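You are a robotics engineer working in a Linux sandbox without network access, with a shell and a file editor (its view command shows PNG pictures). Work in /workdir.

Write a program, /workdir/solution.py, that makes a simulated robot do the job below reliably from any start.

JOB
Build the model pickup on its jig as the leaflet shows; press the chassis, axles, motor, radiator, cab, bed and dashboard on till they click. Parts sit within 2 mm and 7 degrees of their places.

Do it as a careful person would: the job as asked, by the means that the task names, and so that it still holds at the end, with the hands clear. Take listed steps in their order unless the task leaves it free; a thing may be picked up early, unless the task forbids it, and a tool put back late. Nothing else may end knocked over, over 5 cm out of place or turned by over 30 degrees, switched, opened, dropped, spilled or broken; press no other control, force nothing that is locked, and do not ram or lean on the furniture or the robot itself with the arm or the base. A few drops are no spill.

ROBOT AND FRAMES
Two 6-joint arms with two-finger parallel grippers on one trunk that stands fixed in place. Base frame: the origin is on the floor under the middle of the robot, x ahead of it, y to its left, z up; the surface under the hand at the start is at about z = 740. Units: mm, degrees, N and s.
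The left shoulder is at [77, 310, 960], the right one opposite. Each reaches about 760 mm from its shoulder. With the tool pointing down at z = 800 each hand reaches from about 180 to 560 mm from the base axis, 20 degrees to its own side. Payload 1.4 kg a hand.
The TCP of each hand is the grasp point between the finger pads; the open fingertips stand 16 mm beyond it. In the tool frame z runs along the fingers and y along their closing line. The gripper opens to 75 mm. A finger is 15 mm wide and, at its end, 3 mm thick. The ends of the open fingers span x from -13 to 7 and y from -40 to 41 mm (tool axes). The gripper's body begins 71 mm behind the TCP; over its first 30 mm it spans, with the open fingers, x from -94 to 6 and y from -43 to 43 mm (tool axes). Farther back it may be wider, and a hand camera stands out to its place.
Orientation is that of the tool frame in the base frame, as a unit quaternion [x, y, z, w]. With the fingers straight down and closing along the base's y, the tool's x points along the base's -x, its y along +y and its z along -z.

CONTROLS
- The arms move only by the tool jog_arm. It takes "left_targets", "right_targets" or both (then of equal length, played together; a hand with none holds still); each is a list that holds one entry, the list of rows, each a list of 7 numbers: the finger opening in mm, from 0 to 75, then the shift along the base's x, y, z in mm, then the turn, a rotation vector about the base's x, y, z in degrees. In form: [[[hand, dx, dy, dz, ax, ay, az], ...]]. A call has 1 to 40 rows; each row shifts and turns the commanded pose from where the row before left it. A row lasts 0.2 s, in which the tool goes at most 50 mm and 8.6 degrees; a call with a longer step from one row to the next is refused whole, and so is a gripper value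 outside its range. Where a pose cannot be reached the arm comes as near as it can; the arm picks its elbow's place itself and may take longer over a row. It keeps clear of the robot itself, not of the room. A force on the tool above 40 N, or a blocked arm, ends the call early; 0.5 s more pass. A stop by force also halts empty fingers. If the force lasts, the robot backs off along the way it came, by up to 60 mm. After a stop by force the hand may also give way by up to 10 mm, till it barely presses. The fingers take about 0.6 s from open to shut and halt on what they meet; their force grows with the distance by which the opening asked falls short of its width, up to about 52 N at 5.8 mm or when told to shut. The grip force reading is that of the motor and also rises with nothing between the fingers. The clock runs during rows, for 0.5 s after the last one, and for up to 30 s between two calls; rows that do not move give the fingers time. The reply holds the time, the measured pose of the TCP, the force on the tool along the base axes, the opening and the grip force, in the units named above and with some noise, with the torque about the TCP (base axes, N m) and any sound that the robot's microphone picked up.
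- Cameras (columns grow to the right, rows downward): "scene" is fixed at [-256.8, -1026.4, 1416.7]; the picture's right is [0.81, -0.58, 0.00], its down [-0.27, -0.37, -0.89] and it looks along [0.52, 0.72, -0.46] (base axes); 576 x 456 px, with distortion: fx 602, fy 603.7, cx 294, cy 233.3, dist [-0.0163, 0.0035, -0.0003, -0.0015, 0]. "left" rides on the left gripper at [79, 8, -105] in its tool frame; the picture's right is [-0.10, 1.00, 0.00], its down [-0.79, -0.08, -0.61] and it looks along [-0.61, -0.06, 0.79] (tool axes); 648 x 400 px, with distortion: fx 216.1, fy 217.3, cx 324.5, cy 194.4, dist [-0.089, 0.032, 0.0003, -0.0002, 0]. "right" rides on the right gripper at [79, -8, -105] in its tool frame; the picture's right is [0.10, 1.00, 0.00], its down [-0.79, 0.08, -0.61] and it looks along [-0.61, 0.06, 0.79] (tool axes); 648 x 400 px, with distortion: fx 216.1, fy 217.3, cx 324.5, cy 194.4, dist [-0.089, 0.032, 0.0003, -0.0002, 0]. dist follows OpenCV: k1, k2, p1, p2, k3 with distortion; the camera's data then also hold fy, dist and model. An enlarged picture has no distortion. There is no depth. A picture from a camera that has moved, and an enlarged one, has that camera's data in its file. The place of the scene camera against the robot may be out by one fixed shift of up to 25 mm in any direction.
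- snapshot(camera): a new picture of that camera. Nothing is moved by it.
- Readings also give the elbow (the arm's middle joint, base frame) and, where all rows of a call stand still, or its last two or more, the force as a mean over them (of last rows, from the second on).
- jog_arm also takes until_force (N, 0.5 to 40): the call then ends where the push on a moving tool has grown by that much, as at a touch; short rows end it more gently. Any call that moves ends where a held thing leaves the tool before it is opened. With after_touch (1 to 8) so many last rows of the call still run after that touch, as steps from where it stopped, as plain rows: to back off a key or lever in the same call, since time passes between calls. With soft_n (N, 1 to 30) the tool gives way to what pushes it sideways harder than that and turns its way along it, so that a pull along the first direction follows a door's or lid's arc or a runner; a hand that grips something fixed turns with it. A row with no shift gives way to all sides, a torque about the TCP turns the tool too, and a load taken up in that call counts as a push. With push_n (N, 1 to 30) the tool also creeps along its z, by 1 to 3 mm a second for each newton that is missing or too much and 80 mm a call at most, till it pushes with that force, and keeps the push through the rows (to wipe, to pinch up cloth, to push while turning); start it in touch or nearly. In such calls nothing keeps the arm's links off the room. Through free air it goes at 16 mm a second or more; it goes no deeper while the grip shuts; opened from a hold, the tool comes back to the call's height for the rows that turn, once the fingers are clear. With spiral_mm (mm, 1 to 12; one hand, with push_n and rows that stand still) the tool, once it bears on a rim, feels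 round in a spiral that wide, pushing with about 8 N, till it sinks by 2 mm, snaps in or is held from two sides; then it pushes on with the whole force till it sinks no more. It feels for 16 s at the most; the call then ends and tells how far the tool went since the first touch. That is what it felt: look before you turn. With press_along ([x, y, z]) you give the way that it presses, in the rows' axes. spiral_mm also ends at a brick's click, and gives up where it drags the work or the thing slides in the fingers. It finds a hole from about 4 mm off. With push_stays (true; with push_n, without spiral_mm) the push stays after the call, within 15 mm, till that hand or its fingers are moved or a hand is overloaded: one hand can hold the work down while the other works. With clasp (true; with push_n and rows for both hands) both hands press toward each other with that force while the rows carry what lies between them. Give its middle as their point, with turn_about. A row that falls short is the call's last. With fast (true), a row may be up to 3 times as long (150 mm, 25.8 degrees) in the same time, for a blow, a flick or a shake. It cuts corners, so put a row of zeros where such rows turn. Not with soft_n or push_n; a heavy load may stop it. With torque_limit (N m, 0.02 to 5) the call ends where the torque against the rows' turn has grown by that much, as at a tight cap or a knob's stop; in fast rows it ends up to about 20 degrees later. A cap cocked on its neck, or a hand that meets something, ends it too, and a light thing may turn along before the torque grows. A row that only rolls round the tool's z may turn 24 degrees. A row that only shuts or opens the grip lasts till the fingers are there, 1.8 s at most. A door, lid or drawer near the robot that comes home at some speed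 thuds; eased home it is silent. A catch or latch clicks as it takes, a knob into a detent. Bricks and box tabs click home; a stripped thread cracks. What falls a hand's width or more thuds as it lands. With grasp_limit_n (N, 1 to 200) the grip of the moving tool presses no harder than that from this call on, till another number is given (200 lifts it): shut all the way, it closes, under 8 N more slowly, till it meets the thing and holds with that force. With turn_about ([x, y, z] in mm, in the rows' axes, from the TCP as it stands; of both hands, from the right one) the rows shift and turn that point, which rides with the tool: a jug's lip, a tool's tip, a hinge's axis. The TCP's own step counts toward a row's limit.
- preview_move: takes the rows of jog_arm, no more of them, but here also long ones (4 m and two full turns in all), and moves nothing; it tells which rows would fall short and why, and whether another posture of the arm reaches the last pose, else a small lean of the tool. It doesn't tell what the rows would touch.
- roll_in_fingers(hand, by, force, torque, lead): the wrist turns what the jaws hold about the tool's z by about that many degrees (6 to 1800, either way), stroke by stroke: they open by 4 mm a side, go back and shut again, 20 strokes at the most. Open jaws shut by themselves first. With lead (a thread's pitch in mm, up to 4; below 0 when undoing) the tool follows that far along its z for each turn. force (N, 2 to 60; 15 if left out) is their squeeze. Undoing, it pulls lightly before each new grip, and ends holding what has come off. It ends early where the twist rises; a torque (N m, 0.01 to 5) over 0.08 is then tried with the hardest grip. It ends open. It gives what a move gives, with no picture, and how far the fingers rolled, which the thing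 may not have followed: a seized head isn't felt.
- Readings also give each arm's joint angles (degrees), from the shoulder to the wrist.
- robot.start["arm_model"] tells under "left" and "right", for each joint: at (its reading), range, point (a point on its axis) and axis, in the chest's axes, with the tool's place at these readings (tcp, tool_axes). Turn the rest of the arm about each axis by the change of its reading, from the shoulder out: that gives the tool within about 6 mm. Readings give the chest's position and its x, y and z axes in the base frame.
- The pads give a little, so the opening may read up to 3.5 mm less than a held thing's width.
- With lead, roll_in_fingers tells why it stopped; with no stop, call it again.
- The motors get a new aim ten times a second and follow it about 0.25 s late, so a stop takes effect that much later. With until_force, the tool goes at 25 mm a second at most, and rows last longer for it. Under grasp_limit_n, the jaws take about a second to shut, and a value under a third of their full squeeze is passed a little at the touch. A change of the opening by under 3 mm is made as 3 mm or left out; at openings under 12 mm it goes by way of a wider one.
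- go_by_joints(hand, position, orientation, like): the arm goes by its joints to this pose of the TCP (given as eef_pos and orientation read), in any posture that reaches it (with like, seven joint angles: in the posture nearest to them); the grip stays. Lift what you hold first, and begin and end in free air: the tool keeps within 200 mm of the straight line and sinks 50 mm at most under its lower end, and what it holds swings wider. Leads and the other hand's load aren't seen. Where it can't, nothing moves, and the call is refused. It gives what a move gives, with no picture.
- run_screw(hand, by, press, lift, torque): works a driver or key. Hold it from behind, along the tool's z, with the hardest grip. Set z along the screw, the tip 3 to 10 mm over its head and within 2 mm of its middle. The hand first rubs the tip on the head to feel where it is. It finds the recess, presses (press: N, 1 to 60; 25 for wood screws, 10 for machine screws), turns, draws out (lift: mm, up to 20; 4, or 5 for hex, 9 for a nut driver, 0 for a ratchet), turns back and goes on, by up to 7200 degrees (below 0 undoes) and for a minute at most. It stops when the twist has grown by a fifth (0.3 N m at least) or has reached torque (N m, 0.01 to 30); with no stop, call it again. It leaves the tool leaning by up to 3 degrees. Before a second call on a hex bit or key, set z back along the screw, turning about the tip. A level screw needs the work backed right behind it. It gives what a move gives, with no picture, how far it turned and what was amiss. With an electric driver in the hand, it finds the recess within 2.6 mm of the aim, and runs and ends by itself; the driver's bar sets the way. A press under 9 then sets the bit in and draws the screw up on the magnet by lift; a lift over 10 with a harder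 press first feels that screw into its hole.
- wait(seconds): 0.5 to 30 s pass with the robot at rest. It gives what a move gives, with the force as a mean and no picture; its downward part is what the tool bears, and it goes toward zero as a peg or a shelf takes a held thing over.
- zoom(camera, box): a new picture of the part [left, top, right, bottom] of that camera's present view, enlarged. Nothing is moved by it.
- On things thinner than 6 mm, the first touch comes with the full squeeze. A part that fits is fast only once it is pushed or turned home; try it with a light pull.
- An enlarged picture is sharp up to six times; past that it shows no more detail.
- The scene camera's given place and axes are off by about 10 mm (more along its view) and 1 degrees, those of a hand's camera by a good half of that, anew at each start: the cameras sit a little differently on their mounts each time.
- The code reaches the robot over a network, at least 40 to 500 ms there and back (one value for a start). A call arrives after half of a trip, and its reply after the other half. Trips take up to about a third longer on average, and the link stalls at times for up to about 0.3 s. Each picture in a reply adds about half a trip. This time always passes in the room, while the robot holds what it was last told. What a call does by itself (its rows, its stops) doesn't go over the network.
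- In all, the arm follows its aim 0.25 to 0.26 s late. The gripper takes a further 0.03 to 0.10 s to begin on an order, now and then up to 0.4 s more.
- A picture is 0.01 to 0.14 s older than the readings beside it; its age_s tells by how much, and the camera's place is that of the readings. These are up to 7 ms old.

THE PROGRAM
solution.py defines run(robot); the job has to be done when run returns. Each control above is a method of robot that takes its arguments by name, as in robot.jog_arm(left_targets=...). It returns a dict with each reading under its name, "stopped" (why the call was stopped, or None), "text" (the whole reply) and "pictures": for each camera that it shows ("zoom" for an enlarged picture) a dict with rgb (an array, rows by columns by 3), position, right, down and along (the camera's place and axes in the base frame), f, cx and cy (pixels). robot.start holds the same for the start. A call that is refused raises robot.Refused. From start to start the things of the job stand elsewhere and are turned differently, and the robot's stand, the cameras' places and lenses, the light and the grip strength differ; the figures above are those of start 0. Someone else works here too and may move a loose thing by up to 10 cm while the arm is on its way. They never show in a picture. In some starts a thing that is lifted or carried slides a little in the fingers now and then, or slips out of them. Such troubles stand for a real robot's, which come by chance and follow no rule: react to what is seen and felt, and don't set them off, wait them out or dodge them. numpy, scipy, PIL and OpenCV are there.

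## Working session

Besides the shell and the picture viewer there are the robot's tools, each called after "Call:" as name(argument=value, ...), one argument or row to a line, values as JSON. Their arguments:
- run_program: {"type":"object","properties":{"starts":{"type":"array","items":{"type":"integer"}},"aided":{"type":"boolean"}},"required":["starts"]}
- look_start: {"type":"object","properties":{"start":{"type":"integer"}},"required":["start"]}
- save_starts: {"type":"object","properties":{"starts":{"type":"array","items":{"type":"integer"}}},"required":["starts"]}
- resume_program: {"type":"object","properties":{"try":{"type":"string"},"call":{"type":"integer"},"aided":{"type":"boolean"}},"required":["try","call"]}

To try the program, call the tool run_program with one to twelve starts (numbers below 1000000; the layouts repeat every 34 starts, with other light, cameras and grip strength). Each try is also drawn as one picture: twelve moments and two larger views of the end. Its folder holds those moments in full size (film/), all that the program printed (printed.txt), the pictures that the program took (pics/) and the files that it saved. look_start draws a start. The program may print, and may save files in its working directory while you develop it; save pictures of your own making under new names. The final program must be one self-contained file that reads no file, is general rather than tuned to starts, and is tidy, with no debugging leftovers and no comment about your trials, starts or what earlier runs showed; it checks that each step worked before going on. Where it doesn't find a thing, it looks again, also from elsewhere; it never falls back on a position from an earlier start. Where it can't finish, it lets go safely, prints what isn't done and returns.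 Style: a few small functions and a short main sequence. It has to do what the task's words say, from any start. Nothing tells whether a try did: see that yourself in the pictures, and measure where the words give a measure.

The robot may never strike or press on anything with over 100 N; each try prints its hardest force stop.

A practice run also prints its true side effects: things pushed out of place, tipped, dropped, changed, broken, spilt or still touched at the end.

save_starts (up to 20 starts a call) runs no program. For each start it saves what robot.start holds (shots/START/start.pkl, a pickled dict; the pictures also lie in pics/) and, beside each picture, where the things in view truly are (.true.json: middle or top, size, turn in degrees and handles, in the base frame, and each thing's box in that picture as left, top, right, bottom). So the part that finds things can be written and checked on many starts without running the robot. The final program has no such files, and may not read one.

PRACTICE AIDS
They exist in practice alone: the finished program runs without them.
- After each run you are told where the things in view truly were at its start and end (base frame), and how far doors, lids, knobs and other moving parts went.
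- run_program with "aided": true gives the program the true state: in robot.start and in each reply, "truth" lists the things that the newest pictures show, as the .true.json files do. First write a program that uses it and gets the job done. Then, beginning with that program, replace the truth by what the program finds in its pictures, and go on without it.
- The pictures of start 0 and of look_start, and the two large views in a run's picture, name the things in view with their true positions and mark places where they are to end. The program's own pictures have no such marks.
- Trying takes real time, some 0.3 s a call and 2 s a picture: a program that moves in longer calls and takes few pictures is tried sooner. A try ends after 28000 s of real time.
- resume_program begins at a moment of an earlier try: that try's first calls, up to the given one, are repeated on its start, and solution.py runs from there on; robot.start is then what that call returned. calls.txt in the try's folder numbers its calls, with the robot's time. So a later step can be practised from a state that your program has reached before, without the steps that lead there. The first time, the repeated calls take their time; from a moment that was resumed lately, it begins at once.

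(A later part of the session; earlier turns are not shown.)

```bash
cd /workdir; sed -n '158,168p;228,248p' runs/044_start36/log.txt | grep -v "^      [0-9]" | cut -c1-200; echo; sed -n '146,222p' runs/044_start37/log.txt | grep -v "^      [0-9]" | cut -c1-200; echo; sed -n '130,256p' runs/044_start41/log.txt | grep -v "^      [0-9]" | cut -c1-200; grep -n "snapshot" runs/044_start37/calls.txt | awk -F: '$1>560 && $1<590' ; ls runs/044_start37/pics | sed -n '200,204p'
```

```text
    fit 48 see_truck q0.72 [ 0.1  0.2  0.  -0.  -0.  -0.1] at slot [-0.1  0.2] 
    fit 49 height_in q0.85 [-0.8  0.2 -0.1  0.1  0.1 -0.1] 
STEP 6 wheel call 610 clock 748 real 486
  inspect 50 wheel True q0.87 [279.1 301.7  27.1] up1.00  [-4.9  0.7  0.1  0.1 -1.6  0.9] 2 views 9s 
  plan wheel left w46.0 o[14, 8] 0/50>17/52 last m71,32 5.2s
    fit 51 pick q0.88 [ 0.3 -0.1  0.1 -0.   0.3 -0.1] 
    creep pick 1 [ 0.  -0.2  0.8] True
    fit 52 see_load q0.88 [ 0.2  0.4  0.1  0.   0.2 -0. ] 
    picked 636 gap 44.7 held [0.1 0.4 0.3 0.  0.4 0. ]
    fit 53 see_load qnan [0. 0. 0. 0. 0. 0.] UNSURE
    fit 54 see_truck qnan [ 0.8  1.1 -0.   0.   0.   0.2] at slot [1.2 1.3] UNSURE
    fit 66 see_truck q0.33 [ 4.7  0.9 -0.   0.  -0.   1.7] at slot [7.3 2.3] UNSURE
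    fit 67 see_load q0.87 [-0.2 -0.1  0.   0.2 -0.3  0. ] 
    creep set_down 1 [1.3 0.5 1. ] True
  MISHAP 753 the jig has moved ['carry', 'mount', 'see_truck']
    fit 68 find_truck q0.71 [-11.7  -3.4   0.    0.   -0.   -3.9] 
    fit 69 find_truck q0.41 [ 0.1 -4.5  0.  -0.  -0.   0.2] 
    fit 70 find_truck q0.52 [ 0.2 -5.8 -0.   0.  -0.   0.3] 
    fit 71 find_truck q0.34 [ 0.5 -4.6 -0.  -0.   0.  -0.1] 
    fit 72 find_truck q0.35 [ 0.4 -5.3  0.   0.  -0.   0.4] 
    fit 73 find_truck q0.36 [-0.2 -5.6  0.   0.  -0.   0.1] 
    fit 74 find_truck q0.36 [ 0.1 -1.5 -0.   0.  -0.   0.7] 
    fit 75 find_truck q0.76 [ 0.1 -0.   0.   0.  -0.  -0. ] 
    likeliest 4 q0.76 (31,239,23) up1.00 | q0.73 (31,239,23) up1.00 | q0.01 (35,237,8) up-0.01 | q-0.02 (35,205,4) up-0.00
  inspect 76 wheel True q0.76 [ 31.9 239.2  23.4] up1.00  [  1.2  -2.    0.3 155.2  90.9   0.2] 4 views 17s 
  plan wheel right w46.0 o[14, 14] 22/33>-9/33 last m13,42 0.4s
    fit 77 pick q0.84 [-0.1 -0.2  0.  -0.1  0.2  0.2] 
    creep pick 1 [-0.1 -0.1  1.2] True
    fit 78 see_load q0.82 [ 0.3 -0.2 -0.1 -0.1  0.3 -0.1] 
    picked 854 gap 44.4 held [ 0.9 -0.3  1.   0.   0.1  0.2]
    fit 79 see_load q0.88 [ 0.1  0.  -0.1  0.   0.3  0.1] 
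    fit 80 see_truck q0.71 [-0.1 -0.   0.  -0.   0.   0.1] at slot [0.1 0. ] 

  inspect 52 wheel True q0.83 [ 28.5 163.4   8.3] up-0.00  [  1.6  -5.6   0.1  -0.6  -0.5 149.6] 2 views 7s 
  plan wheel right w46.0 o[14, 3] -60/30>24/61 last m14,45 35.4s
    fit 53 pick q0.77 [ 0.3 -0.1 -0.1  0.1  0.1  0. ] 
    creep pick 1 [ 1.  -0.2  0.1] True
    fit 54 see_load q0.83 [-0.9  1.2 -0.2 -0.3  0.1 -0.1] 
    picked 560 gap 44.6 held [ 1.3 -0.2  0.9  0.1 -0.1  0.1]
    fit 55 see_load qnan [0. 0. 0. 0. 0. 0.] UNSURE
    fit 56 see_truck qnan [ 0.1 -0.2 -0.  -0.   0.  -1. ] at slot [-1.4 -0.9] UNSURE
    creep enter 1 [-0.2 -0.1  0.6] True
    creep enter 1 [ 0.3  0.1 -0.3] True
    push enter 573 F0:16.0/3(-0.4,-0.3) F2:12.7/2(0.6,-1.4) F2:7.1/6(0.0,-0.7) F4:6.0/7(0.1,-1.2) eased 5.9
    fit 57 enter qnan [0. 0. 0. 0. 0. 0.] 
    fit 58 see_load qnan [0. 0. 0. 0. 0. 0.] UNSURE
    fit 59 see_truck q0.35 [ 5.5  1.1 -0.   0.  -0.   2.4] at slot [9.1 2.9] UNSURE
    fit 60 see_load q0.89 [ 0.3  0.6 -0.2  6.  -3.4  0.2] 
    creep set_down 1 [-0.8  1.1  0.9] True
  MISHAP 589 the jig has moved ['carry', 'mount', 'see_truck']
    fit 61 find_truck q0.72 [-2.1 -0.7  0.  -0.  -0.  -0.1] 
    fit 62 find_truck q0.72 [ 0.4  3.6 -0.  -0.  -0.  -0.2] 
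    fit 63 find_truck q0.47 [ 0.4  3.   0.  -0.  -0.  -0.4] 
    fit 64 find_truck q0.36 [-0.1 -4.9  0.  -0.  -0.   1. ] 
    fit 65 find_truck q0.43 [ 0.2  9.7  0.  -0.  -0.   1.1] 
    fit 66 find_truck q0.38 [ 0.7 -7.9  0.   0.  -0.  -0.1] 
    fit 67 find_truck q0.52 [  0.6 -12.3   0.   -0.   -0.   -0.3] 
    fit 68 find_truck q0.78 [-0.3  0.1  0.   0.  -0.  -0.1] 
    likeliest 4 q0.84 (30,-265,8) up-0.01 | q0.84 (30,-265,8) up-0.00 | q0.09 (24,-279,17) up1.00 | q0.06 (10,-251,23) up1.00
  inspect 69 wheel True q0.84 [  30.2 -265.1    8.3] up-0.01  [ -0.5   1.2   0.1  -0.4  -0.2 147. ] 4 views 13s 
  plan wheel right w46.0 o[14, 14] -109/40>-1/50 last m47,52 0.4s
    fit 70 pick q0.85 [ 0.2 -0.6  0.1  0.2  0.   0.1] 
    creep pick 3 [ 0.5 -0.1  0.3] True
    fit 71 see_load q0.83 [ 0.2  1.3 -0.2 -0.   0.   0. ] 
    picked 671 gap 44.3 held [ 0.5 -0.2  0.3  0.  -0.3  0. ]
    fit 72 see_load q0.92 [ 0.5 -0.  -0.1  0.   0.4 -0. ] UNSURE
    fit 73 see_truck q0.69 [-2.   0.1 -0.   0.  -0.   0.2] at slot [-1.6  0.2] UNSURE
    creep enter 1 [0.8 0.5 0.3] True
    creep enter 1 [-0.2 -0.5 -0.1] True
    push enter 684 F0:15.5/2(-0.1,0.5) F2:11.7/3(0.3,-1.2) F2:0.9/4(0.6,-0.9) F4:0.6/5(0.8,-1.1) eased 1.3
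    fit 74 enter qnan [ 0.3  0.2 -0.4 -0.1 -0.3  0.6] 
    fit 75 see_load qnan [-0.2  0.  -0.1  0.  -0.2  0. ] UNSURE
    fit 76 see_truck q0.60 [-0.8 -0.  -0.   0.  -0.   0.4] at slot [-0.3  0.3] UNSURE
    creep enter 2 [-0.8 -0.6 -0.8] True
    creep enter 1 [0.6 0.1 0.3] True
    push enter 705 F0:16.2/3(-0.7,1.4) F2:12.6/3(-0.6,-0.8) F2:1.4/4(-0.1,-0.7) F4:1.3/6(0.5,-0.8) eased 1.7
    fit 77 enter qnan [-0.7  0.  -0.4  0.1  0.3 -0.1] 
    fit 78 see_load qnan [ 0.7  0.1 -0.  -0.1  0.2  0. ] UNSURE
    fit 79 see_truck q0.73 [-0.1 -0.3 -0.   0.  -0.   0.6] at slot [0.8 0.2] UNSURE
    creep enter 3 [ 0.1  0.2 -0. ] True
    creep enter 7 [ 0.4 -1.4 -0.7] True
    push enter 728 F0:16.5/1(-1.5,1.6) F2:12.1/1(-1.2,0.2) F2:2.2/5(-0.8,0.6) F4:1.8/5(-0.5,0.2) eased 3.0
    fit 80 enter qnan [-2.   0.1 -0.1  0.9  0.3 -0.8] 
    fit 81 see_load qnan [0. 0. 0. 0. 0. 0.] UNSURE
    fit 82 see_truck q0.78 [ 0.2  0.2 -0.1  0.  -0.   0.3] at slot [0.6 0.4] UNSURE
    creep enter 2 [-0.4 -0.7 -0.2] True
    creep enter 2 [-0.6  0.3 -0.2] True
    push enter 752 F0:17.5/3(0.0,2.8) F2:16.9/2(0.5,1.9) F2:16.9/3(0.3,1.9) F2:16.9/2(0.2,1.7) F2:16.7/3(0.5,1.1) F2:16.9/2(0.5,0.3) F2:16.7/3(0.8,-0.7) eased 16.9
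    fit 83 see_load q0.96 [ 0.  -0.  -0.   0.  -0.1  0. ] UNSURE
    fit 84 see_truck q0.74 [-0.7  0.2 -0.   0.  -0.   0.3] at slot [-0.2  0.5] UNSURE
    creep enter 3 [-0.4 -0.5  0.2] True
    creep enter 3 [0.4 0.1 0.4] True
    push enter 769 F0:15.9/3(-0.9,1.3) F2:12.2/3(0.1,-0.6) F2:1.1/3(0.2,-0.0) F4:1.1/6(0.5,-0.0) eased 1.7
    fit 85 enter q0.94 [ 0.  -0.5 -0.2 -0.  -0.1  0.1] 
    fit 86 see_truck q0.71 [ 0.9  0.1 -0.1  0.  -0.  -0.6] at slot [-0.  -0.4] 
    fit 87 height_in q0.87 [ 2.  -0.7 -0.3  0.1  0.4  0.3] 
    likeliest 3 q0.81 (254,-89,47) up1.00 | q0.35 (254,-77,25) up1.00 | q0.28 (256,-98,23) up1.00 | q0.21 (254,-111,25) up1.00
    likeliest 4 q0.74 (254,-89,47) up1.00 | q0.74 (254,-89,47) up0.96 | q0.30 (254,-75,25) up1.00 | q0.24 (256,-99,23) up1.00
  inspect 88 wheel True q0.74 [254.2 -89.1  47.1] up1.00 ASKEW [ 1.8 -0.7 -0.2 -1.3  0.7 -0.1] 5 views 17s 

    push enter 536 F0:16.7/2(-1.1,-1.5) F2:15.3/5(-0.4,-1.8) F2:15.3/1(-0.5,-0.6) F2:14.9/0(-0.2,-1.2) F2:14.9/5(0.2,-2.0) F2:5.2/-4(0.8,0.6) F2:-0.1/5(1.2,0.5) F4:-1.4/-8(1.5,1.1) eased 0.2
    fit 44 enter q0.88 [-1.1  0.8  0.  -0.   0.2 -0.4] 
    fit 45 see_truck q0.73 [ 0.2  0.1  0.  -0.  -0.  -0.2] at slot [-0.1  0.2] 
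    fit 46 height_in q0.88 [-0.9  0.4 -0.4 -0.   0.1 -0.6] 
STEP 6 wheel call 543 clock 724 real 470
  inspect 47 wheel True q0.89 [277.8 301.7  27.1] up1.00  [-6.4  0.8 -0.2 -0.4 -0.8  1.5] 2 views 9s 
  plan wheel left w46.0 o[14, 3] 1/60>24/61 last m50,31 31.5s
    fit 48 pick q0.90 [-0.6 -0.4 -1.   0.   0.  -0.3] UNSURE
    creep pick 3 [ 0.1  0.2 -1.1] True
    fit 49 see_load q0.87 [ 2.2  0.1  0.3 -0.3  0.7  0.7] UNSURE
    picked 571 gap 44.5 held [-2.5 -0.   1.  -0.5  0.6 -0.6]
    fit 50 see_load qnan [0. 0. 0. 0. 0. 0.] UNSURE
    fit 51 see_truck q0.80 [-0.6  0.  -0.   0.  -0.  -0.2] at slot [-0.9 -0.2] UNSURE
    creep enter 7 [-0.5  0.5  0.4] True
    creep enter 7 [-1.3  1.2 -3.2] True
    push enter 599 F0:17.6/-2(1.1,1.0) F2:14.6/1(0.6,-0.9) F2:11.5/-1(0.4,-1.0) F2:3.3/-2(0.2,-0.8) F4:3.2/3(-0.7,-0.6) eased 2.6
    fit 52 enter qnan [0. 0. 0. 0. 0. 0.] 
    fit 53 see_load qnan [0. 0. 0. 0. 0. 0.] 
    fit 54 see_truck q0.77 [ 0.3  0.2 -0.   0.  -0.  -0.1] at slot [0.1 0.2] 
    creep enter 1 [1.4 0.7 0.5] True
    creep enter 3 [-1.3 -0.2 -0.2] True
    push enter 618 F0:15.5/4(0.8,1.0) F2:11.6/-2(-1.0,-1.4) F2:1.9/3(-1.1,-0.2) F4:1.5/3(-1.7,-0.3) eased 2.1
    fit 55 enter qnan [0. 0. 0. 0. 0. 0.] 
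    fit 56 see_load qnan [0. 0. 0. 0. 0. 0.] 
    fit 57 see_truck q0.73 [ 0.2 -0.  -0.   0.  -0.  -0.2] at slot [-0.1 -0.2] 
    creep enter 4 [ 0.1 -0.3  0. ] True
    creep enter 7 [ 0.8 -1.   2. ] True
    push enter 646 F0:14.9/3(-0.9,3.4) F2:14.2/5(-2.2,5.0) F2:14.2/-4(-2.3,3.7) F2:12.6/4(-2.1,-0.7) F2:2.8/5(-1.3,0.4) F4:2.4/6(-2.0,0.3) eased 2.7
    fit 58 enter qnan [0. 0. 0. 0. 0. 0.] 
    fit 59 see_load qnan [0. 0. 0. 0. 0. 0.] 
    fit 60 see_truck q0.73 [-1.5  0.7 -0.   0.  -0.   0.1] at slot [-1.3  0.8] 
    creep enter 1 [ 0.8 -0.4  0.1] True
    creep enter 3 [-1.3  0.1  0.3] True
    push enter 669 F0:16.3/3(0.8,2.8) F2:14.3/3(0.8,1.6) F2:14.3/1(-0.8,3.4) F2:14.2/1(-2.5,1.6) F2:13.4/11(-2.7,2.5) F2:13.1/1(-2.4,1.1) F2:11.4/8(0.4,4.1) F4:11.6/6(1.0,4.2) eased 12.9
    fit 61 enter qnan [0. 0. 0. 0. 0. 0.] UNSURE
    fit 62 see_load qnan [0. 0. 0. 0. 0. 0.] 
    fit 63 see_truck q0.74 [ 1.2 -0.8 -0.   0.  -0.  -0.6] at slot [ 0.2 -1.2] 
    creep enter 3 [ 0.   0.3 -0.8] True
    creep enter 7 [ 0.5 -0.1  1.1] True
    push enter 702 F0:15.6/3(1.4,2.1) F2:10.4/0(-0.8,-0.1) F2:1.2/3(-0.8,0.3) F4:0.2/6(-0.9,0.4) eased 0.7
    fit 64 enter qnan [0. 0. 0. 0. 0. 0.] 
    fit 65 see_load qnan [0. 0. 0. 0. 0. 0.] 
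    fit 66 see_truck q0.69 [-0.2  0.  -0.   0.  -0.   0.1] at slot [-0.1  0.1] 
    creep enter 3 [ 0.3 -0.3 -0.4] True
    creep enter 7 [ 1.4  1.2 -1.7] True
    push enter 730 F0:15.5/3(1.0,0.6) F2:13.3/2(-0.6,-0.3) F2:13.3/5(-0.9,1.9) F2:10.7/10(0.9,5.9) F4:9.7/8(0.5,5.7) eased 10.7
    fit 67 enter qnan [0. 0. 0. 0. 0. 0.] 
    fit 68 see_load qnan [0. 0. 0. 0. 0. 0.] 
    fit 69 see_truck q0.68 [-1.1 -0.4 -0.   0.  -0.  -0.6] at slot [-2.1 -0.8] 
    creep enter 7 [ 0.3  0.2 -1.2] True
    creep enter 5 [ 1.2 -0.3 -0.3] True
    push enter 756 F0:15.9/3(-0.1,2.4) F2:13.5/5(-0.7,1.2) F2:13.2/4(-0.8,2.3) F2:10.9/11(1.3,6.3) F4:10.2/8(0.7,6.2) eased 11.6
    fit 70 enter qnan [0. 0. 0. 0. 0. 0.] 
    fit 71 see_load qnan [0. 0. 0. 0. 0. 0.] 
    fit 72 see_truck q0.70 [-1.1 -0.4 -0.   0.  -0.  -0.5] at slot [-1.9 -0.7] 
    creep enter 5 [-1.7  0.7 -0.1] True
    creep enter 7 [ 0.4 -0.2 -0.1] True
    push enter 788 F0:16.6/7(2.0,2.6) F2:13.1/4(-0.1,1.6) F2:11.2/8(2.5,5.9) F4:10.7/9(1.6,6.0) eased 11.9
    fit 73 enter qnan [0. 0. 0. 0. 0. 0.] 
    fit 74 see_load q0.85 [ 1.5 -0.1  0.2  0.  -1.3 -0.1] UNSURE
    creep set_down 3 [-0.   1.1 -0.3] True
  MISHAP 801 it does not go onto its pegs ['carry', 'mount']
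  !! 802 jog_arm new left hand out of reach, approached as far as the arm can: row 1 (row 1: the arm would meet the robot's body; short by 31.0 mm and 0.0 degrees)
  !! 803 jog_arm new left hand out of reach, approached as far as the arm can: row 1 (row 1: the arm would meet the robot's body; short by 13.0 mm and 0.0 degrees)
562:562 958.1 s snapshot
567:567 963.5 s snapshot
574:574 973.5 s snapshot
577:577 976.6 s snapshot
581:581 985.7 s snapshot
583:583 987.7 s snapshot
1137_zoom.png
1140_right.json
1140_right.png
1141_zoom.json
1141_zoom.png
```

```bash
cd /workdir && wc -l src/*.py dev/*.py
```

```text
   127 src/01_geometry.py
   173 src/02_views.py
   192 src/03_shapes.py
   124 src/04_parts.py
   287 src/05_arm.py
   132 src/06_fitting.py
   115 src/07_kinds.py
   233 src/08_bench.py
   283 src/09_finding.py
    92 src/09b_tumbled.py
    73 src/10_survey.py
   231 src/11_planning.py
   452 src/12_handling.py
     6 dev/an1.py
     7 dev/an2.py
    32 dev/an3.py
    18 dev/at.py
     7 dev/b1.py
     8 dev/b2.py
    11 dev/b3.py
    94 dev/base.py
    24 dev/cal2.py
    24 dev/cal3.py
    29 dev/cal4.py
    18 dev/calclose.py
    56 dev/calfit.py
    25 dev/cam.py
    85 dev/common.py
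    17 dev/det.py
    15 dev/det2.py
     8 dev/ed.py
    16 dev/fitall.py
    12 dev/flip.py
    12 dev/fr.py
    14 dev/fr2.py
    18 dev/fr3.py
    14 dev/fr4.py
    16 dev/fw.py
    19 dev/gr.py
    70 dev/grid.py
   146 dev/h.py
    15 dev/hand.py
     7 dev/hand2.py
    11 dev/insp.py
    18 dev/inv.py
    13 dev/leaf.py
    14 dev/map.py
     7 dev/names.py
    22 dev/near.py
    23 dev/ov.py
    18 dev/pall.py
    26 dev/pk.py
    10 dev/pl.py
    21 dev/plan.py
    13 dev/plan2.py
    10 dev/plan3.py
    16 dev/rect.py
    20 dev/sets.py
     6 dev/show.py
    13 dev/st.py
    21 dev/tum.py
    45 dev/tune.py
    57 dev/v.py
    35 dev/w.py
    25 dev/ways.py
    18 dev/why.py
    28 dev/x1.py
    11 dev/x10.py
    11 dev/x11.py
    16 dev/x12.py
    12 dev/x13.py
    18 dev/x14.py
    46 dev/x2.py
    22 dev/x3.py
    19 dev/x4.py
     6 dev/x5.py
    23 dev/x6.py
    21 dev/x7.py
    14 dev/x8.py
    25 dev/x9.py
  4091 total
```

```bash
cd /workdir && cat src/12_handling.py
```

```text
# ---------------------------------------------------------------- looking closely

def close_up(arm, view, shape, frame):
    """An enlarged picture of a shape, from where the view was just taken."""
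    return arm.enlarge(view, view.pixels(apply(frame, shape.outline + 8 * unit(shape.outline - shape.middle))))


def look_closely(bench, thing, count, known=()):
    """Wide and enlarged pictures of a thing from so many new sides, taken by the nearer arm if it can."""
    wide, close = [], []
    for arm in sorted(bench.arms, key=lambda arm: norm(apply(arm.calibration.base, shoulder(arm.side)) - thing.middle)):
        for distance in (140, 200):
            tools = bench.vantages(arm, [thing.middle], distance + thing.kind.shape.radius) if len(wide) < count else ()
            for _ in range(count - len(wide) if len(tools) else 0):
                view = bench.go_and_look(arm, tools, thing.samples, [*known, *wide], bench.around(thing))
                if view:
                    wide.append(view)
                    close.append(close_up(arm, view, thing.kind.shape, thing.pose))
    return wide, close


def likeliest(bench, thing, guesses, views, count):
    """The fits of a thing near the guesses, best first. Those that would float or lie inside of others come to nothing."""
    found, points = [examine(thing.kind, guess, views, bench.around(thing), count) for guess in guesses], bench.points(thing)
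    for one in found:
        sunk = max((np.mean(other.kind.shape.depth(apply(inv(other.pose), one.inner[::5]), 1) < 0) for other in bench.beside(thing)), default=0)
        one.quality -= (sunk > 0.1 or drop_of(one, points) > 6) + 0.04 * askew(one.kind, one.pose)
    return sorted(found, key=lambda one: -one.evidence)


def inspect(bench, thing, count=2):
    """Makes sure how a thing lies, also if it has shifted or tumbled; tells whether it is there."""
    kind = thing.kind
    for _ in range(3):
        (wide, close), middle, reach = look_closely(bench, thing, count), thing.middle[:2].round(), 50 + round(kind.shape.radius)
        space = Space(wide + close, middle - reach, middle + reach)
        wanted = space.unexplained(bench.beside(thing)) & (norm(space.places - middle, axis=-1) < 40)
        guesses = [thing.pose] + [guess for _, guess in space.guesses(kind, wanted, 3)]
        guesses += [stepped(kind.shape, guess, np.r_[0, 0, 0, 180 * Z]) for guess in guesses if kind is not WHEEL]
        found = likeliest(bench, thing, guesses, wide + close, count)
        if wide and kind.grips and (found[0].quality < GOOD or any(move.part.kind is kind for move in bench.failed_moves[-1:])):
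            wide, close = (some + more for some, more in zip((wide, close), look_closely(bench, thing, 2, wide)))
            guesses = distinct(kind, [one.pose for one in found])[:4]
            guesses += tumbled_guesses(kind, wide, thing.middle, bench.beside(thing), guesses)
            found = likeliest(bench, thing, guesses, wide + close, 4)
        if found[0].quality < FAIR:
            return False
        shift, thing.pose, thing.quality = norm(found[0].middle - thing.middle), found[0].pose, found[0].quality
        if shift < 8:
            return True
    return False


def check_suspects(bench, kind):
    """While a part of a kind is missing, looks closely at the best suspects."""
    for suspect in [suspect for suspect in bench.suspects if suspect.kind is kind][:3]:
        if kind in bench.missing(PARTS):
            bench.suspects.remove(suspect)
            bench.add([suspect] if inspect(bench, suspect) else [])


def locate(bench, kind, near):
    """The thing of a kind, not yet built in, that lies nearest to a place. It has just been seen closely."""
    surveyed = False
    for _ in range(4):
        check_suspects(bench, kind)
        things = [thing for thing in bench.all_of(kind) if not thing.built_in]
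        if things:
            thing = min(things, key=lambda thing: norm(thing.middle - near))
            if inspect(bench, thing, 2 if thing.loose else 4):
                return thing
            bench.things.remove(thing)
            look_around(bench, thing.middle)
        elif not surveyed:
            take_stock(bench)
            surveyed = True
    raise Mishap(f"no {kind.name} is to be seen")


def in_axes(frame, *sigmas):
    """A doubt given along a frame's axes, in those of the world."""
    axes = np.kron(np.eye(2), frame[:3, :3])
    return axes @ doubt(*sigmas) @ axes.T


def fit_here(bench, arm, view, thing, spread):
    """Fits a thing to an enlargement of the view just taken; gives its pose and the share of its edges found."""
    close = close_up(arm, view, thing.kind.shape, thing.pose)
    return fit(thing.kind.shape, thing.pose, [close], spread, bench.around(thing))[::2]


def see_load(bench, arm, view, sigmas, slip):
    """Finds the load in the fingers, with doubts along the tool's axes. Its pose there is taken over if it
    has changed by more than the slip, in mm or in two degrees."""
    load, shape = arm.load, arm.load.kind.shape
    load.pose = arm.tool @ arm.held
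    views = [close_up(arm, view, shape, load.pose)]
    frame, _, support = fit(shape, load.pose, views, in_axes(arm.tool, *sigmas), bench.around(load))
    wider, _, wider_support = fit(shape, load.pose, views, in_axes(arm.tool, 4, 0.5, 4, 1, 10, 1), bench.around(load))
    if wider_support > support + 0.06:
        frame, support = wider, wider_support
    if support < POOR:
        raise Mishap("it has shifted in the fingers")
    step = step_to(load.pose @ pose(shape.middle), frame @ pose(shape.middle))
    if max(norm(step[:3]), norm(step[3:]) / 2) > slip:
        arm.hold(load, inv(arm.tool) @ frame)


def fit_truck(bench, guess, views, reach):
    """Fits the jig with all that is on it, flat on the mat; gives its pose and the share of its edges found."""
    truck = bench.truck
    group = Group([(thing.kind.shape, inv(truck[0].pose) @ thing.pose) for thing in truck])
    return fit(group, guess, views, doubt(reach, reach, 0.05, 0.02, 0.02, reach / 2), bench.around(*truck))[::2]


def see_truck(bench, arm, view, slot):
    """Makes sure that the jig still stands where it stood, or follows it if it has slid a little.
    The chassis hides too much of the bare jig for that."""
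    if slot.kind is CHASSIS:
        return
    close = arm.enlarge(view, view.pixels(apply(slot.place, 60 * np.array([X, Y, -X, -Y]))))
    frame, support = fit_truck(bench, slot.jig.pose, [close], 2)
    if support < POOR:
        bench.truck_lost = True
        raise Mishap("the jig has moved")
    trust = 1 if norm(step_to(slot.place, frame @ slot.on_jig)[:3]) > 1 else 0.5
    bench.move_truck(moved(slot.jig.pose, trust * step_to(slot.jig.pose, frame)))


def find_truck(bench):
    """Finds the jig anew, with the parts on it."""
    jig = bench.truck[0]
    low, high = jig.middle[:2].round() - 220, jig.middle[:2].round() + 220
    views = look_over(bench, low, high, 3, ())
    space = Space(views, low, high)
    guesses = [jig.pose] + [guess @ flip for _, guess in space.guesses(JIG, space.seen, 3) for flip in TWO_WAYS]
    fits = [fit_truck(bench, guess, best_views(views, Thing(JIG, guess).samples, 4), 4) for guess in guesses]
    frame, support = max(fits, key=lambda found: np.nan_to_num(found[1]))
    if not support > FAIR:
        raise Mishap("the jig is not to be seen")
    bench.move_truck(frame)
    bench.move_truck(fit_truck(bench, jig.pose, look_closely(bench, jig, 4)[1], 1)[0])
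    bench.truck_lost = False


# ---------------------------------------------------------------- handling parts

SLIDING = 1.5, 0.2, 1.5, 0.3, 3, 0.3


def let_go(arm, opening):
    """Opens the fingers and draws them back."""
    if arm.load:
        arm.release()
    arm.grip(opening)
    arm.straight(arm.tool @ pose(-STAND_OFF * Z), stride=10)


def pick(bench, move):
    """Takes a part up."""
    arm, part = move.arm, move.part
    part.pose, arm.opening = move.source, move.openings[0]
    bench.travel(arm, part.pose @ move.grip @ pose(-STAND_OFF * Z))
    frame, support = fit_here(bench, arm, arm.look(), part, doubt(1, 1, 0.3, 0.5, 0.5, 1))
    if support < POOR or norm(frame[:3, 3] - part.pose[:3, 3]) > 3:
        raise Mishap("it is no longer where it was")
    part.pose, tool = frame, frame @ move.grip
    try:
        arm.straight(tool @ pose(-5 * Z), stride=8, rest=2)
        if not arm.creep(tool, -tool[:3, 2], 1, 1.2):
            raise Mishap("the fingers met something")
        arm.grip(0)
        if abs(arm.gap - move.width + 1) > 3:
            raise Mishap("the fingers did not close on it as they should")
        arm.hold(part, moved(pose(), step_to(pose(), inv(arm.tool) @ tool) * (1, 0, 1, 0, 1, 0)) @ inv(move.grip))
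        see_load(bench, arm, arm.look(), (0.4, 0.8, 0.4, 0.7, 0.7, 1), 0)
    except Mishap:
        let_go(arm, move.openings[0])
        raise
    arm.straight(moved(arm.tool, LIFT * Z))


def set_down(bench, arm, tool, opening):
    """Leaves the load on the mat, with the tool in about a pose."""
    part = arm.load
    bench.travel(arm, moved(tool, LIFT * Z))
    try:
        see_load(bench, arm, arm.look(), SLIDING, 1.5)
    except Mishap:
        tool = moved(tool, 5 * Z)
    else:
        tool = moved(tool, -min(room_below(part.kind.shape.outline, tool @ arm.held), room_below(hand_shape(opening).outline, tool) - 1) * Z)
    arm.straight(moved(tool, 5 * Z), stride=8, rest=2)
    arm.creep(tool, Z, 2, 1.2)
    arm.through([arm.joints(moved(arm.tool, -2 * Z)) + arm.lead])
    let_go(arm, opening)
    part.pose = settled(part.kind, part.pose)


class Push:
    """A push against a slot's way, from the tool's present pose. It is to bring a point that rides with the tool to a goal."""

    def __init__(self, arm, slot, rider, goal):
        self.arm, self.slot, self.rider, self.goal = arm, slot, rider, goal
        self.lead, self.clicks, self.force = arm.lead, arm.clicks, 0
        self.end = moved(arm.tool, -self.height * slot.way)

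    @property
    def off(self):
        return apply(self.arm.tool, self.rider) - self.goal

    @property
    def height(self):
        """How far there is to go; the readings tell less by what the links bend."""
        return self.off @ self.slot.way + FLEX * self.force

    def aim(self, height, force=0, stride=8, sway=(0 * Z,)):
        """Aims so that the tool, held up at a height, pushes with a force, while it sways through some offsets."""
        postures = self.arm.joints(moved(self.end, (height - FLEX * force) * self.slot.way + np.array(sway))) + self.lead
        self.arm.through([self.arm.pushing(q, -force * self.slot.way, self.goal) for q in postures], stride=stride)
        self.force = force
        self.slot.clicked |= self.slot.clicks and self.arm.clicks > self.clicks

    def seek(self, tips):
        """Rubs a part over the tips of its pegs, steering it toward them; tells whether it slid on."""
        way, force = self.slot.way, self.slot.forces[0]
        circle = self.slot.around(np.arange(9) * 60) * np.c_[[0.5, 1, 1, 1, 1, 1, 1, 0.5, 0]]
        self.aim(tips - 1.5, stride=2)
        self.aim(tips - 1.5, force, stride=4)
        for radius in (3, 4) if way[2] > 0.5 else (2.5, 3, 3.5, 4, 4.5):
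            if tips - 2.7 < self.height < tips + 3:
                self.end = moved(self.end, -0.8 * (self.off - way * (self.off @ way)))
                self.aim(tips - 1.5, force, 6, radius * circle)
        return self.height <= tips - 2.7

    def press(self):
        """Pushes harder step by step, till the part clicks or has gone as far as it can."""
        for force in self.slot.forces[1:]:
            if not self.slot.clicked and norm(self.arm.force) < 35 and self.height > -3:
                self.aim(min(self.height, 3), force)

    def ease(self):
        """Takes the push off, leaving the part where it is."""
        self.arm.straight(moved(self.arm.tool, 0.5 * FLEX * self.force * self.slot.way))


def proud(slot, frame):
    """How far a part in a pose stands out of a slot; not a number if it is not on its pegs at all."""
    step = min(step_to(slot.place @ slot.kind.turns, frame), key=lambda step: norm(step[3:]))
    height, tilt = step[:3] @ slot.way, norm(np.cross(step[3:], slot.way) if slot.kind is WHEEL else step[3:])
    return height if height < slot.depth - 2 and norm(np.cross(step[:3], slot.way)) < 2.5 and tilt < 10 else np.nan


def seen_proud(bench, arm, view, slot, part):
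    """The same for the part that should be in a slot, as seen in the view just taken."""
    part.pose = slot.place
    frame, support = fit_here(bench, arm, view, part, doubt(*(0.6 + 2 * abs(slot.way)), 1.5, 1.5, 1.5))
    return proud(slot, frame) if support > FAIR else np.nan


def enter(bench, arm, slot, target):
    """Brings the load from before its slot onto the pegs and presses it home; tells whether it is heard or seen to be on."""
    def tool_at(height):
        return moved(target, height * slot.way) @ inv(arm.held)

    arm.through([arm.exact_joints(tool_at(height)) for height in (LIFT + 3, LIFT - 5)], stride=4)
    arm.creep(tool_at(LIFT - 8), slot.way, 1, 2)
    arm.look()
    entered = arm.creep(tool_at(slot.depth + 2), slot.way, 0.55, 2)
    if entered:
        push = Push(arm, slot, arm.held[:3, 3], target[:3, 3])
        entered = push.seek(slot.depth)
        if entered:
            push.press()
        push.ease()
    if slot.clicked or entered and np.isfinite(seen_proud(bench, arm, arm.look(), slot, arm.load)):
        return True
    arm.straight(tool_at(LIFT), stride=8)
    return False


def mount(bench, slot, move):
    """Puts the load into its slot."""
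    arm, turned = move.arm, inv(slot.place) @ move.target
    bench.travel(arm, moved(move.target, LIFT * slot.way) @ inv(arm.held))
    for k, offset in enumerate(np.r_[np.zeros((2, 3)), slot.around(np.arange(6) * 140)]):
        view = arm.look()
        see_load(bench, arm, view, SLIDING, 0 if k else 1.5)
        see_truck(bench, arm, view, slot)
        slid = step_to(pose(), arm.held @ move.grip)
        if norm(slid[:3]) > 5 or norm(slid[3:]) > 10:
            raise Mishap("it has slid in the fingers")
        if enter(bench, arm, slot, moved(slot.place @ turned, offset)):
            let_go(arm, move.openings[1])
            slot.part = move.part
            return
    bench.truck_lost = True
    raise Mishap("it does not go onto its pegs")


def press_home(bench, slot):
    """Presses the part in a slot with the shut fingertips."""
    arm, tool = plan_press(bench, slot)
    if abs(arm.tool[2, 3] - tool[2, 3]) < 60:
        bench.travel(arm, moved(arm.tool, 30 * Z))
    arm.opening = 0
    bench.travel(arm, moved(tool, 25 * slot.way))
    arm.look()
    arm.straight(moved(tool, 12 * slot.way), stride=8)
    arm.creep(moved(tool, 7 * slot.way), slot.way, 1.5, 2)
    spot = apply(slot.place, slot.spot)
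    push = Push(arm, slot, apply(inv(tool), spot), spot)
    push.aim(-1, stride=3)
    push.press()
    push.ease()
    slot.presses += 1
    arm.straight(moved(tool, 25 * slot.way), stride=10)


def height_in(bench, slot):
    """How far the part in a slot stands proud. If it is out of the slot, it counts as loose again."""
    part = slot.part
    arm = min(bench.arms, key=lambda arm: norm(arm.tool[:3, 3] - part.middle))
    if norm(arm.tool[:3, 3] - part.middle) < 120:
        view = arm.look()
        see_truck(bench, arm, view, slot)
        height = seen_proud(bench, arm, view, slot, part)
        if abs(height) < 1.3:
            return height
    if not inspect(bench, part, 3) or np.isnan(proud(slot, part.pose)):
        slot.part, part.built_in = None, False
        raise Mishap("it is not in its place")
    height, part.pose = proud(slot, part.pose), slot.place
    return height


# ---------------------------------------------------------------- the job

def put_back(bench, move):
    """Leaves the load of a failed move on the mat; if there is no way there, on whatever lies below it."""
    arm = move.arm
    try:
        set_down(bench, arm, plan_put_back(bench, move), move.openings[0])
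    except Mishap:
        if arm.load:
            arm.load.pose = arm.tool @ arm.held
            arm.straight(moved(arm.tool, -drop_of(arm.load, bench.points(arm.load)) * Z), stride=5)
            let_go(arm, move.openings[0])


def carry(bench, move, slot=None):
    """Makes a move, into the slot if one is given. If it fails, the part is put back, or expected below where it was lost."""
    try:
        pick(bench, move)
        if slot:
            mount(bench, slot, move)
        else:
            set_down(bench, move.arm, move.target @ move.grip, move.openings[1])
    except Mishap:
        bench.failed_moves.append(move)
        if move.arm.load:
            put_back(bench, move)
        move.part.pose = moved(move.part.pose, -drop_of(move.part, bench.points(move.part)) * Z)
        raise


def set_aside(bench, part):
    """Moves a loose part to a free spot; tells whether there was a way to."""
    move = inspect(bench, part) and plan_aside(bench, part)
    if move:
        carry(bench, move)
    return bool(move)


def clear_site(bench):
    """Sets aside the parts that the truck would shut in before it is their turn."""
    for part in [thing for thing in bench.things if thing.loose]:
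        earlier = bench.model[:[slot.kind for slot in bench.slots].index(part.kind)]
        if room_from(earlier, apply(part.pose, part.kind.shape.outline)).min() < 18:
            attempt(set_aside, bench, part, [])


def make_room(bench, part, slot):
    """Sets aside a loose part that stands in the way of another, or of its slot."""
    def distance(other):
        return min(room_from([other], thing.samples).min() for thing in (part, Thing(part.kind, slot.place)))

    near = sorted((other for other in bench.things if other.loose and other is not part and distance(other) < 130), key=distance)
    needed = next((near[:k + 1] for k in range(len(near)) if plan(bench, part, slot, near[:k + 1])), [])
    if not any(set_aside(bench, other) for other in reversed(needed)):
        raise Mishap("the fingers find no way to take it")


def advance(bench, slot):
    """Does the next thing that it takes to fill a slot; tells whether its part is home."""
    if bench.truck_lost:
        find_truck(bench)
    elif slot.part is None:
        part = locate(bench, slot.kind, slot.place[:3, 3])
        move = plan(bench, part, slot)
        if move:
            carry(bench, move, slot if move.last else None)
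        else:
            make_room(bench, part, slot)
    else:
        slot.part.pose = slot.place
        slot.part.built_in = slot.clicked or height_in(bench, slot) < 1.4 + 0.4 * slot.presses and (not slot.clicks or slot.presses >= 3)
        if slot.part.built_in:
            return True
        press_home(bench, slot)
    return False


def attempt(step, bench, subject, mishaps):
    """Takes a step with a part or a slot; a mishap is told of and added to the list."""
    try:
        return step(bench, subject)
    except Mishap as mishap:
        print(f"{subject.kind.name}: {mishap}")
        mishaps.append(str(mishap))


def fill(bench, slot):
    """Gets a part home in a slot, coping with what goes wrong unless it does so again and again; tells whether it is home."""
    mishaps = []
    return any(attempt(advance, bench, slot, mishaps) for _ in range(20) if max(map(mishaps.count, mishaps), default=0) < 4)


def build(bench):
    """Builds the pickup; gives the slots that are not filled."""
    take_stock(bench, get_bearings(bench))
    jig = locate(bench, JIG, 0)
    jig.pose = settled(JIG, jig.pose)
    bench.slots = leaflet_steps(jig)
    clear_site(bench)
    for k, slot in enumerate(bench.slots):
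        if not fill(bench, slot):
            return bench.slots[k:]
    return [slot for slot in bench.slots if not fill(bench, slot)]


def run(robot):
    bench = Bench([Arm(robot, "right"), Arm(robot, "left")])
    try:
        undone = ", ".join(slot.kind.name for slot in build(bench))
        print(f"Not built in: {undone}." if undone else "The pickup is built.")
        for arm in bench.arms:
            bench.park(arm)
    except (Mishap, robot.Refused) as mishap:
        print(f"The pickup is not built: {mishap}.")
```

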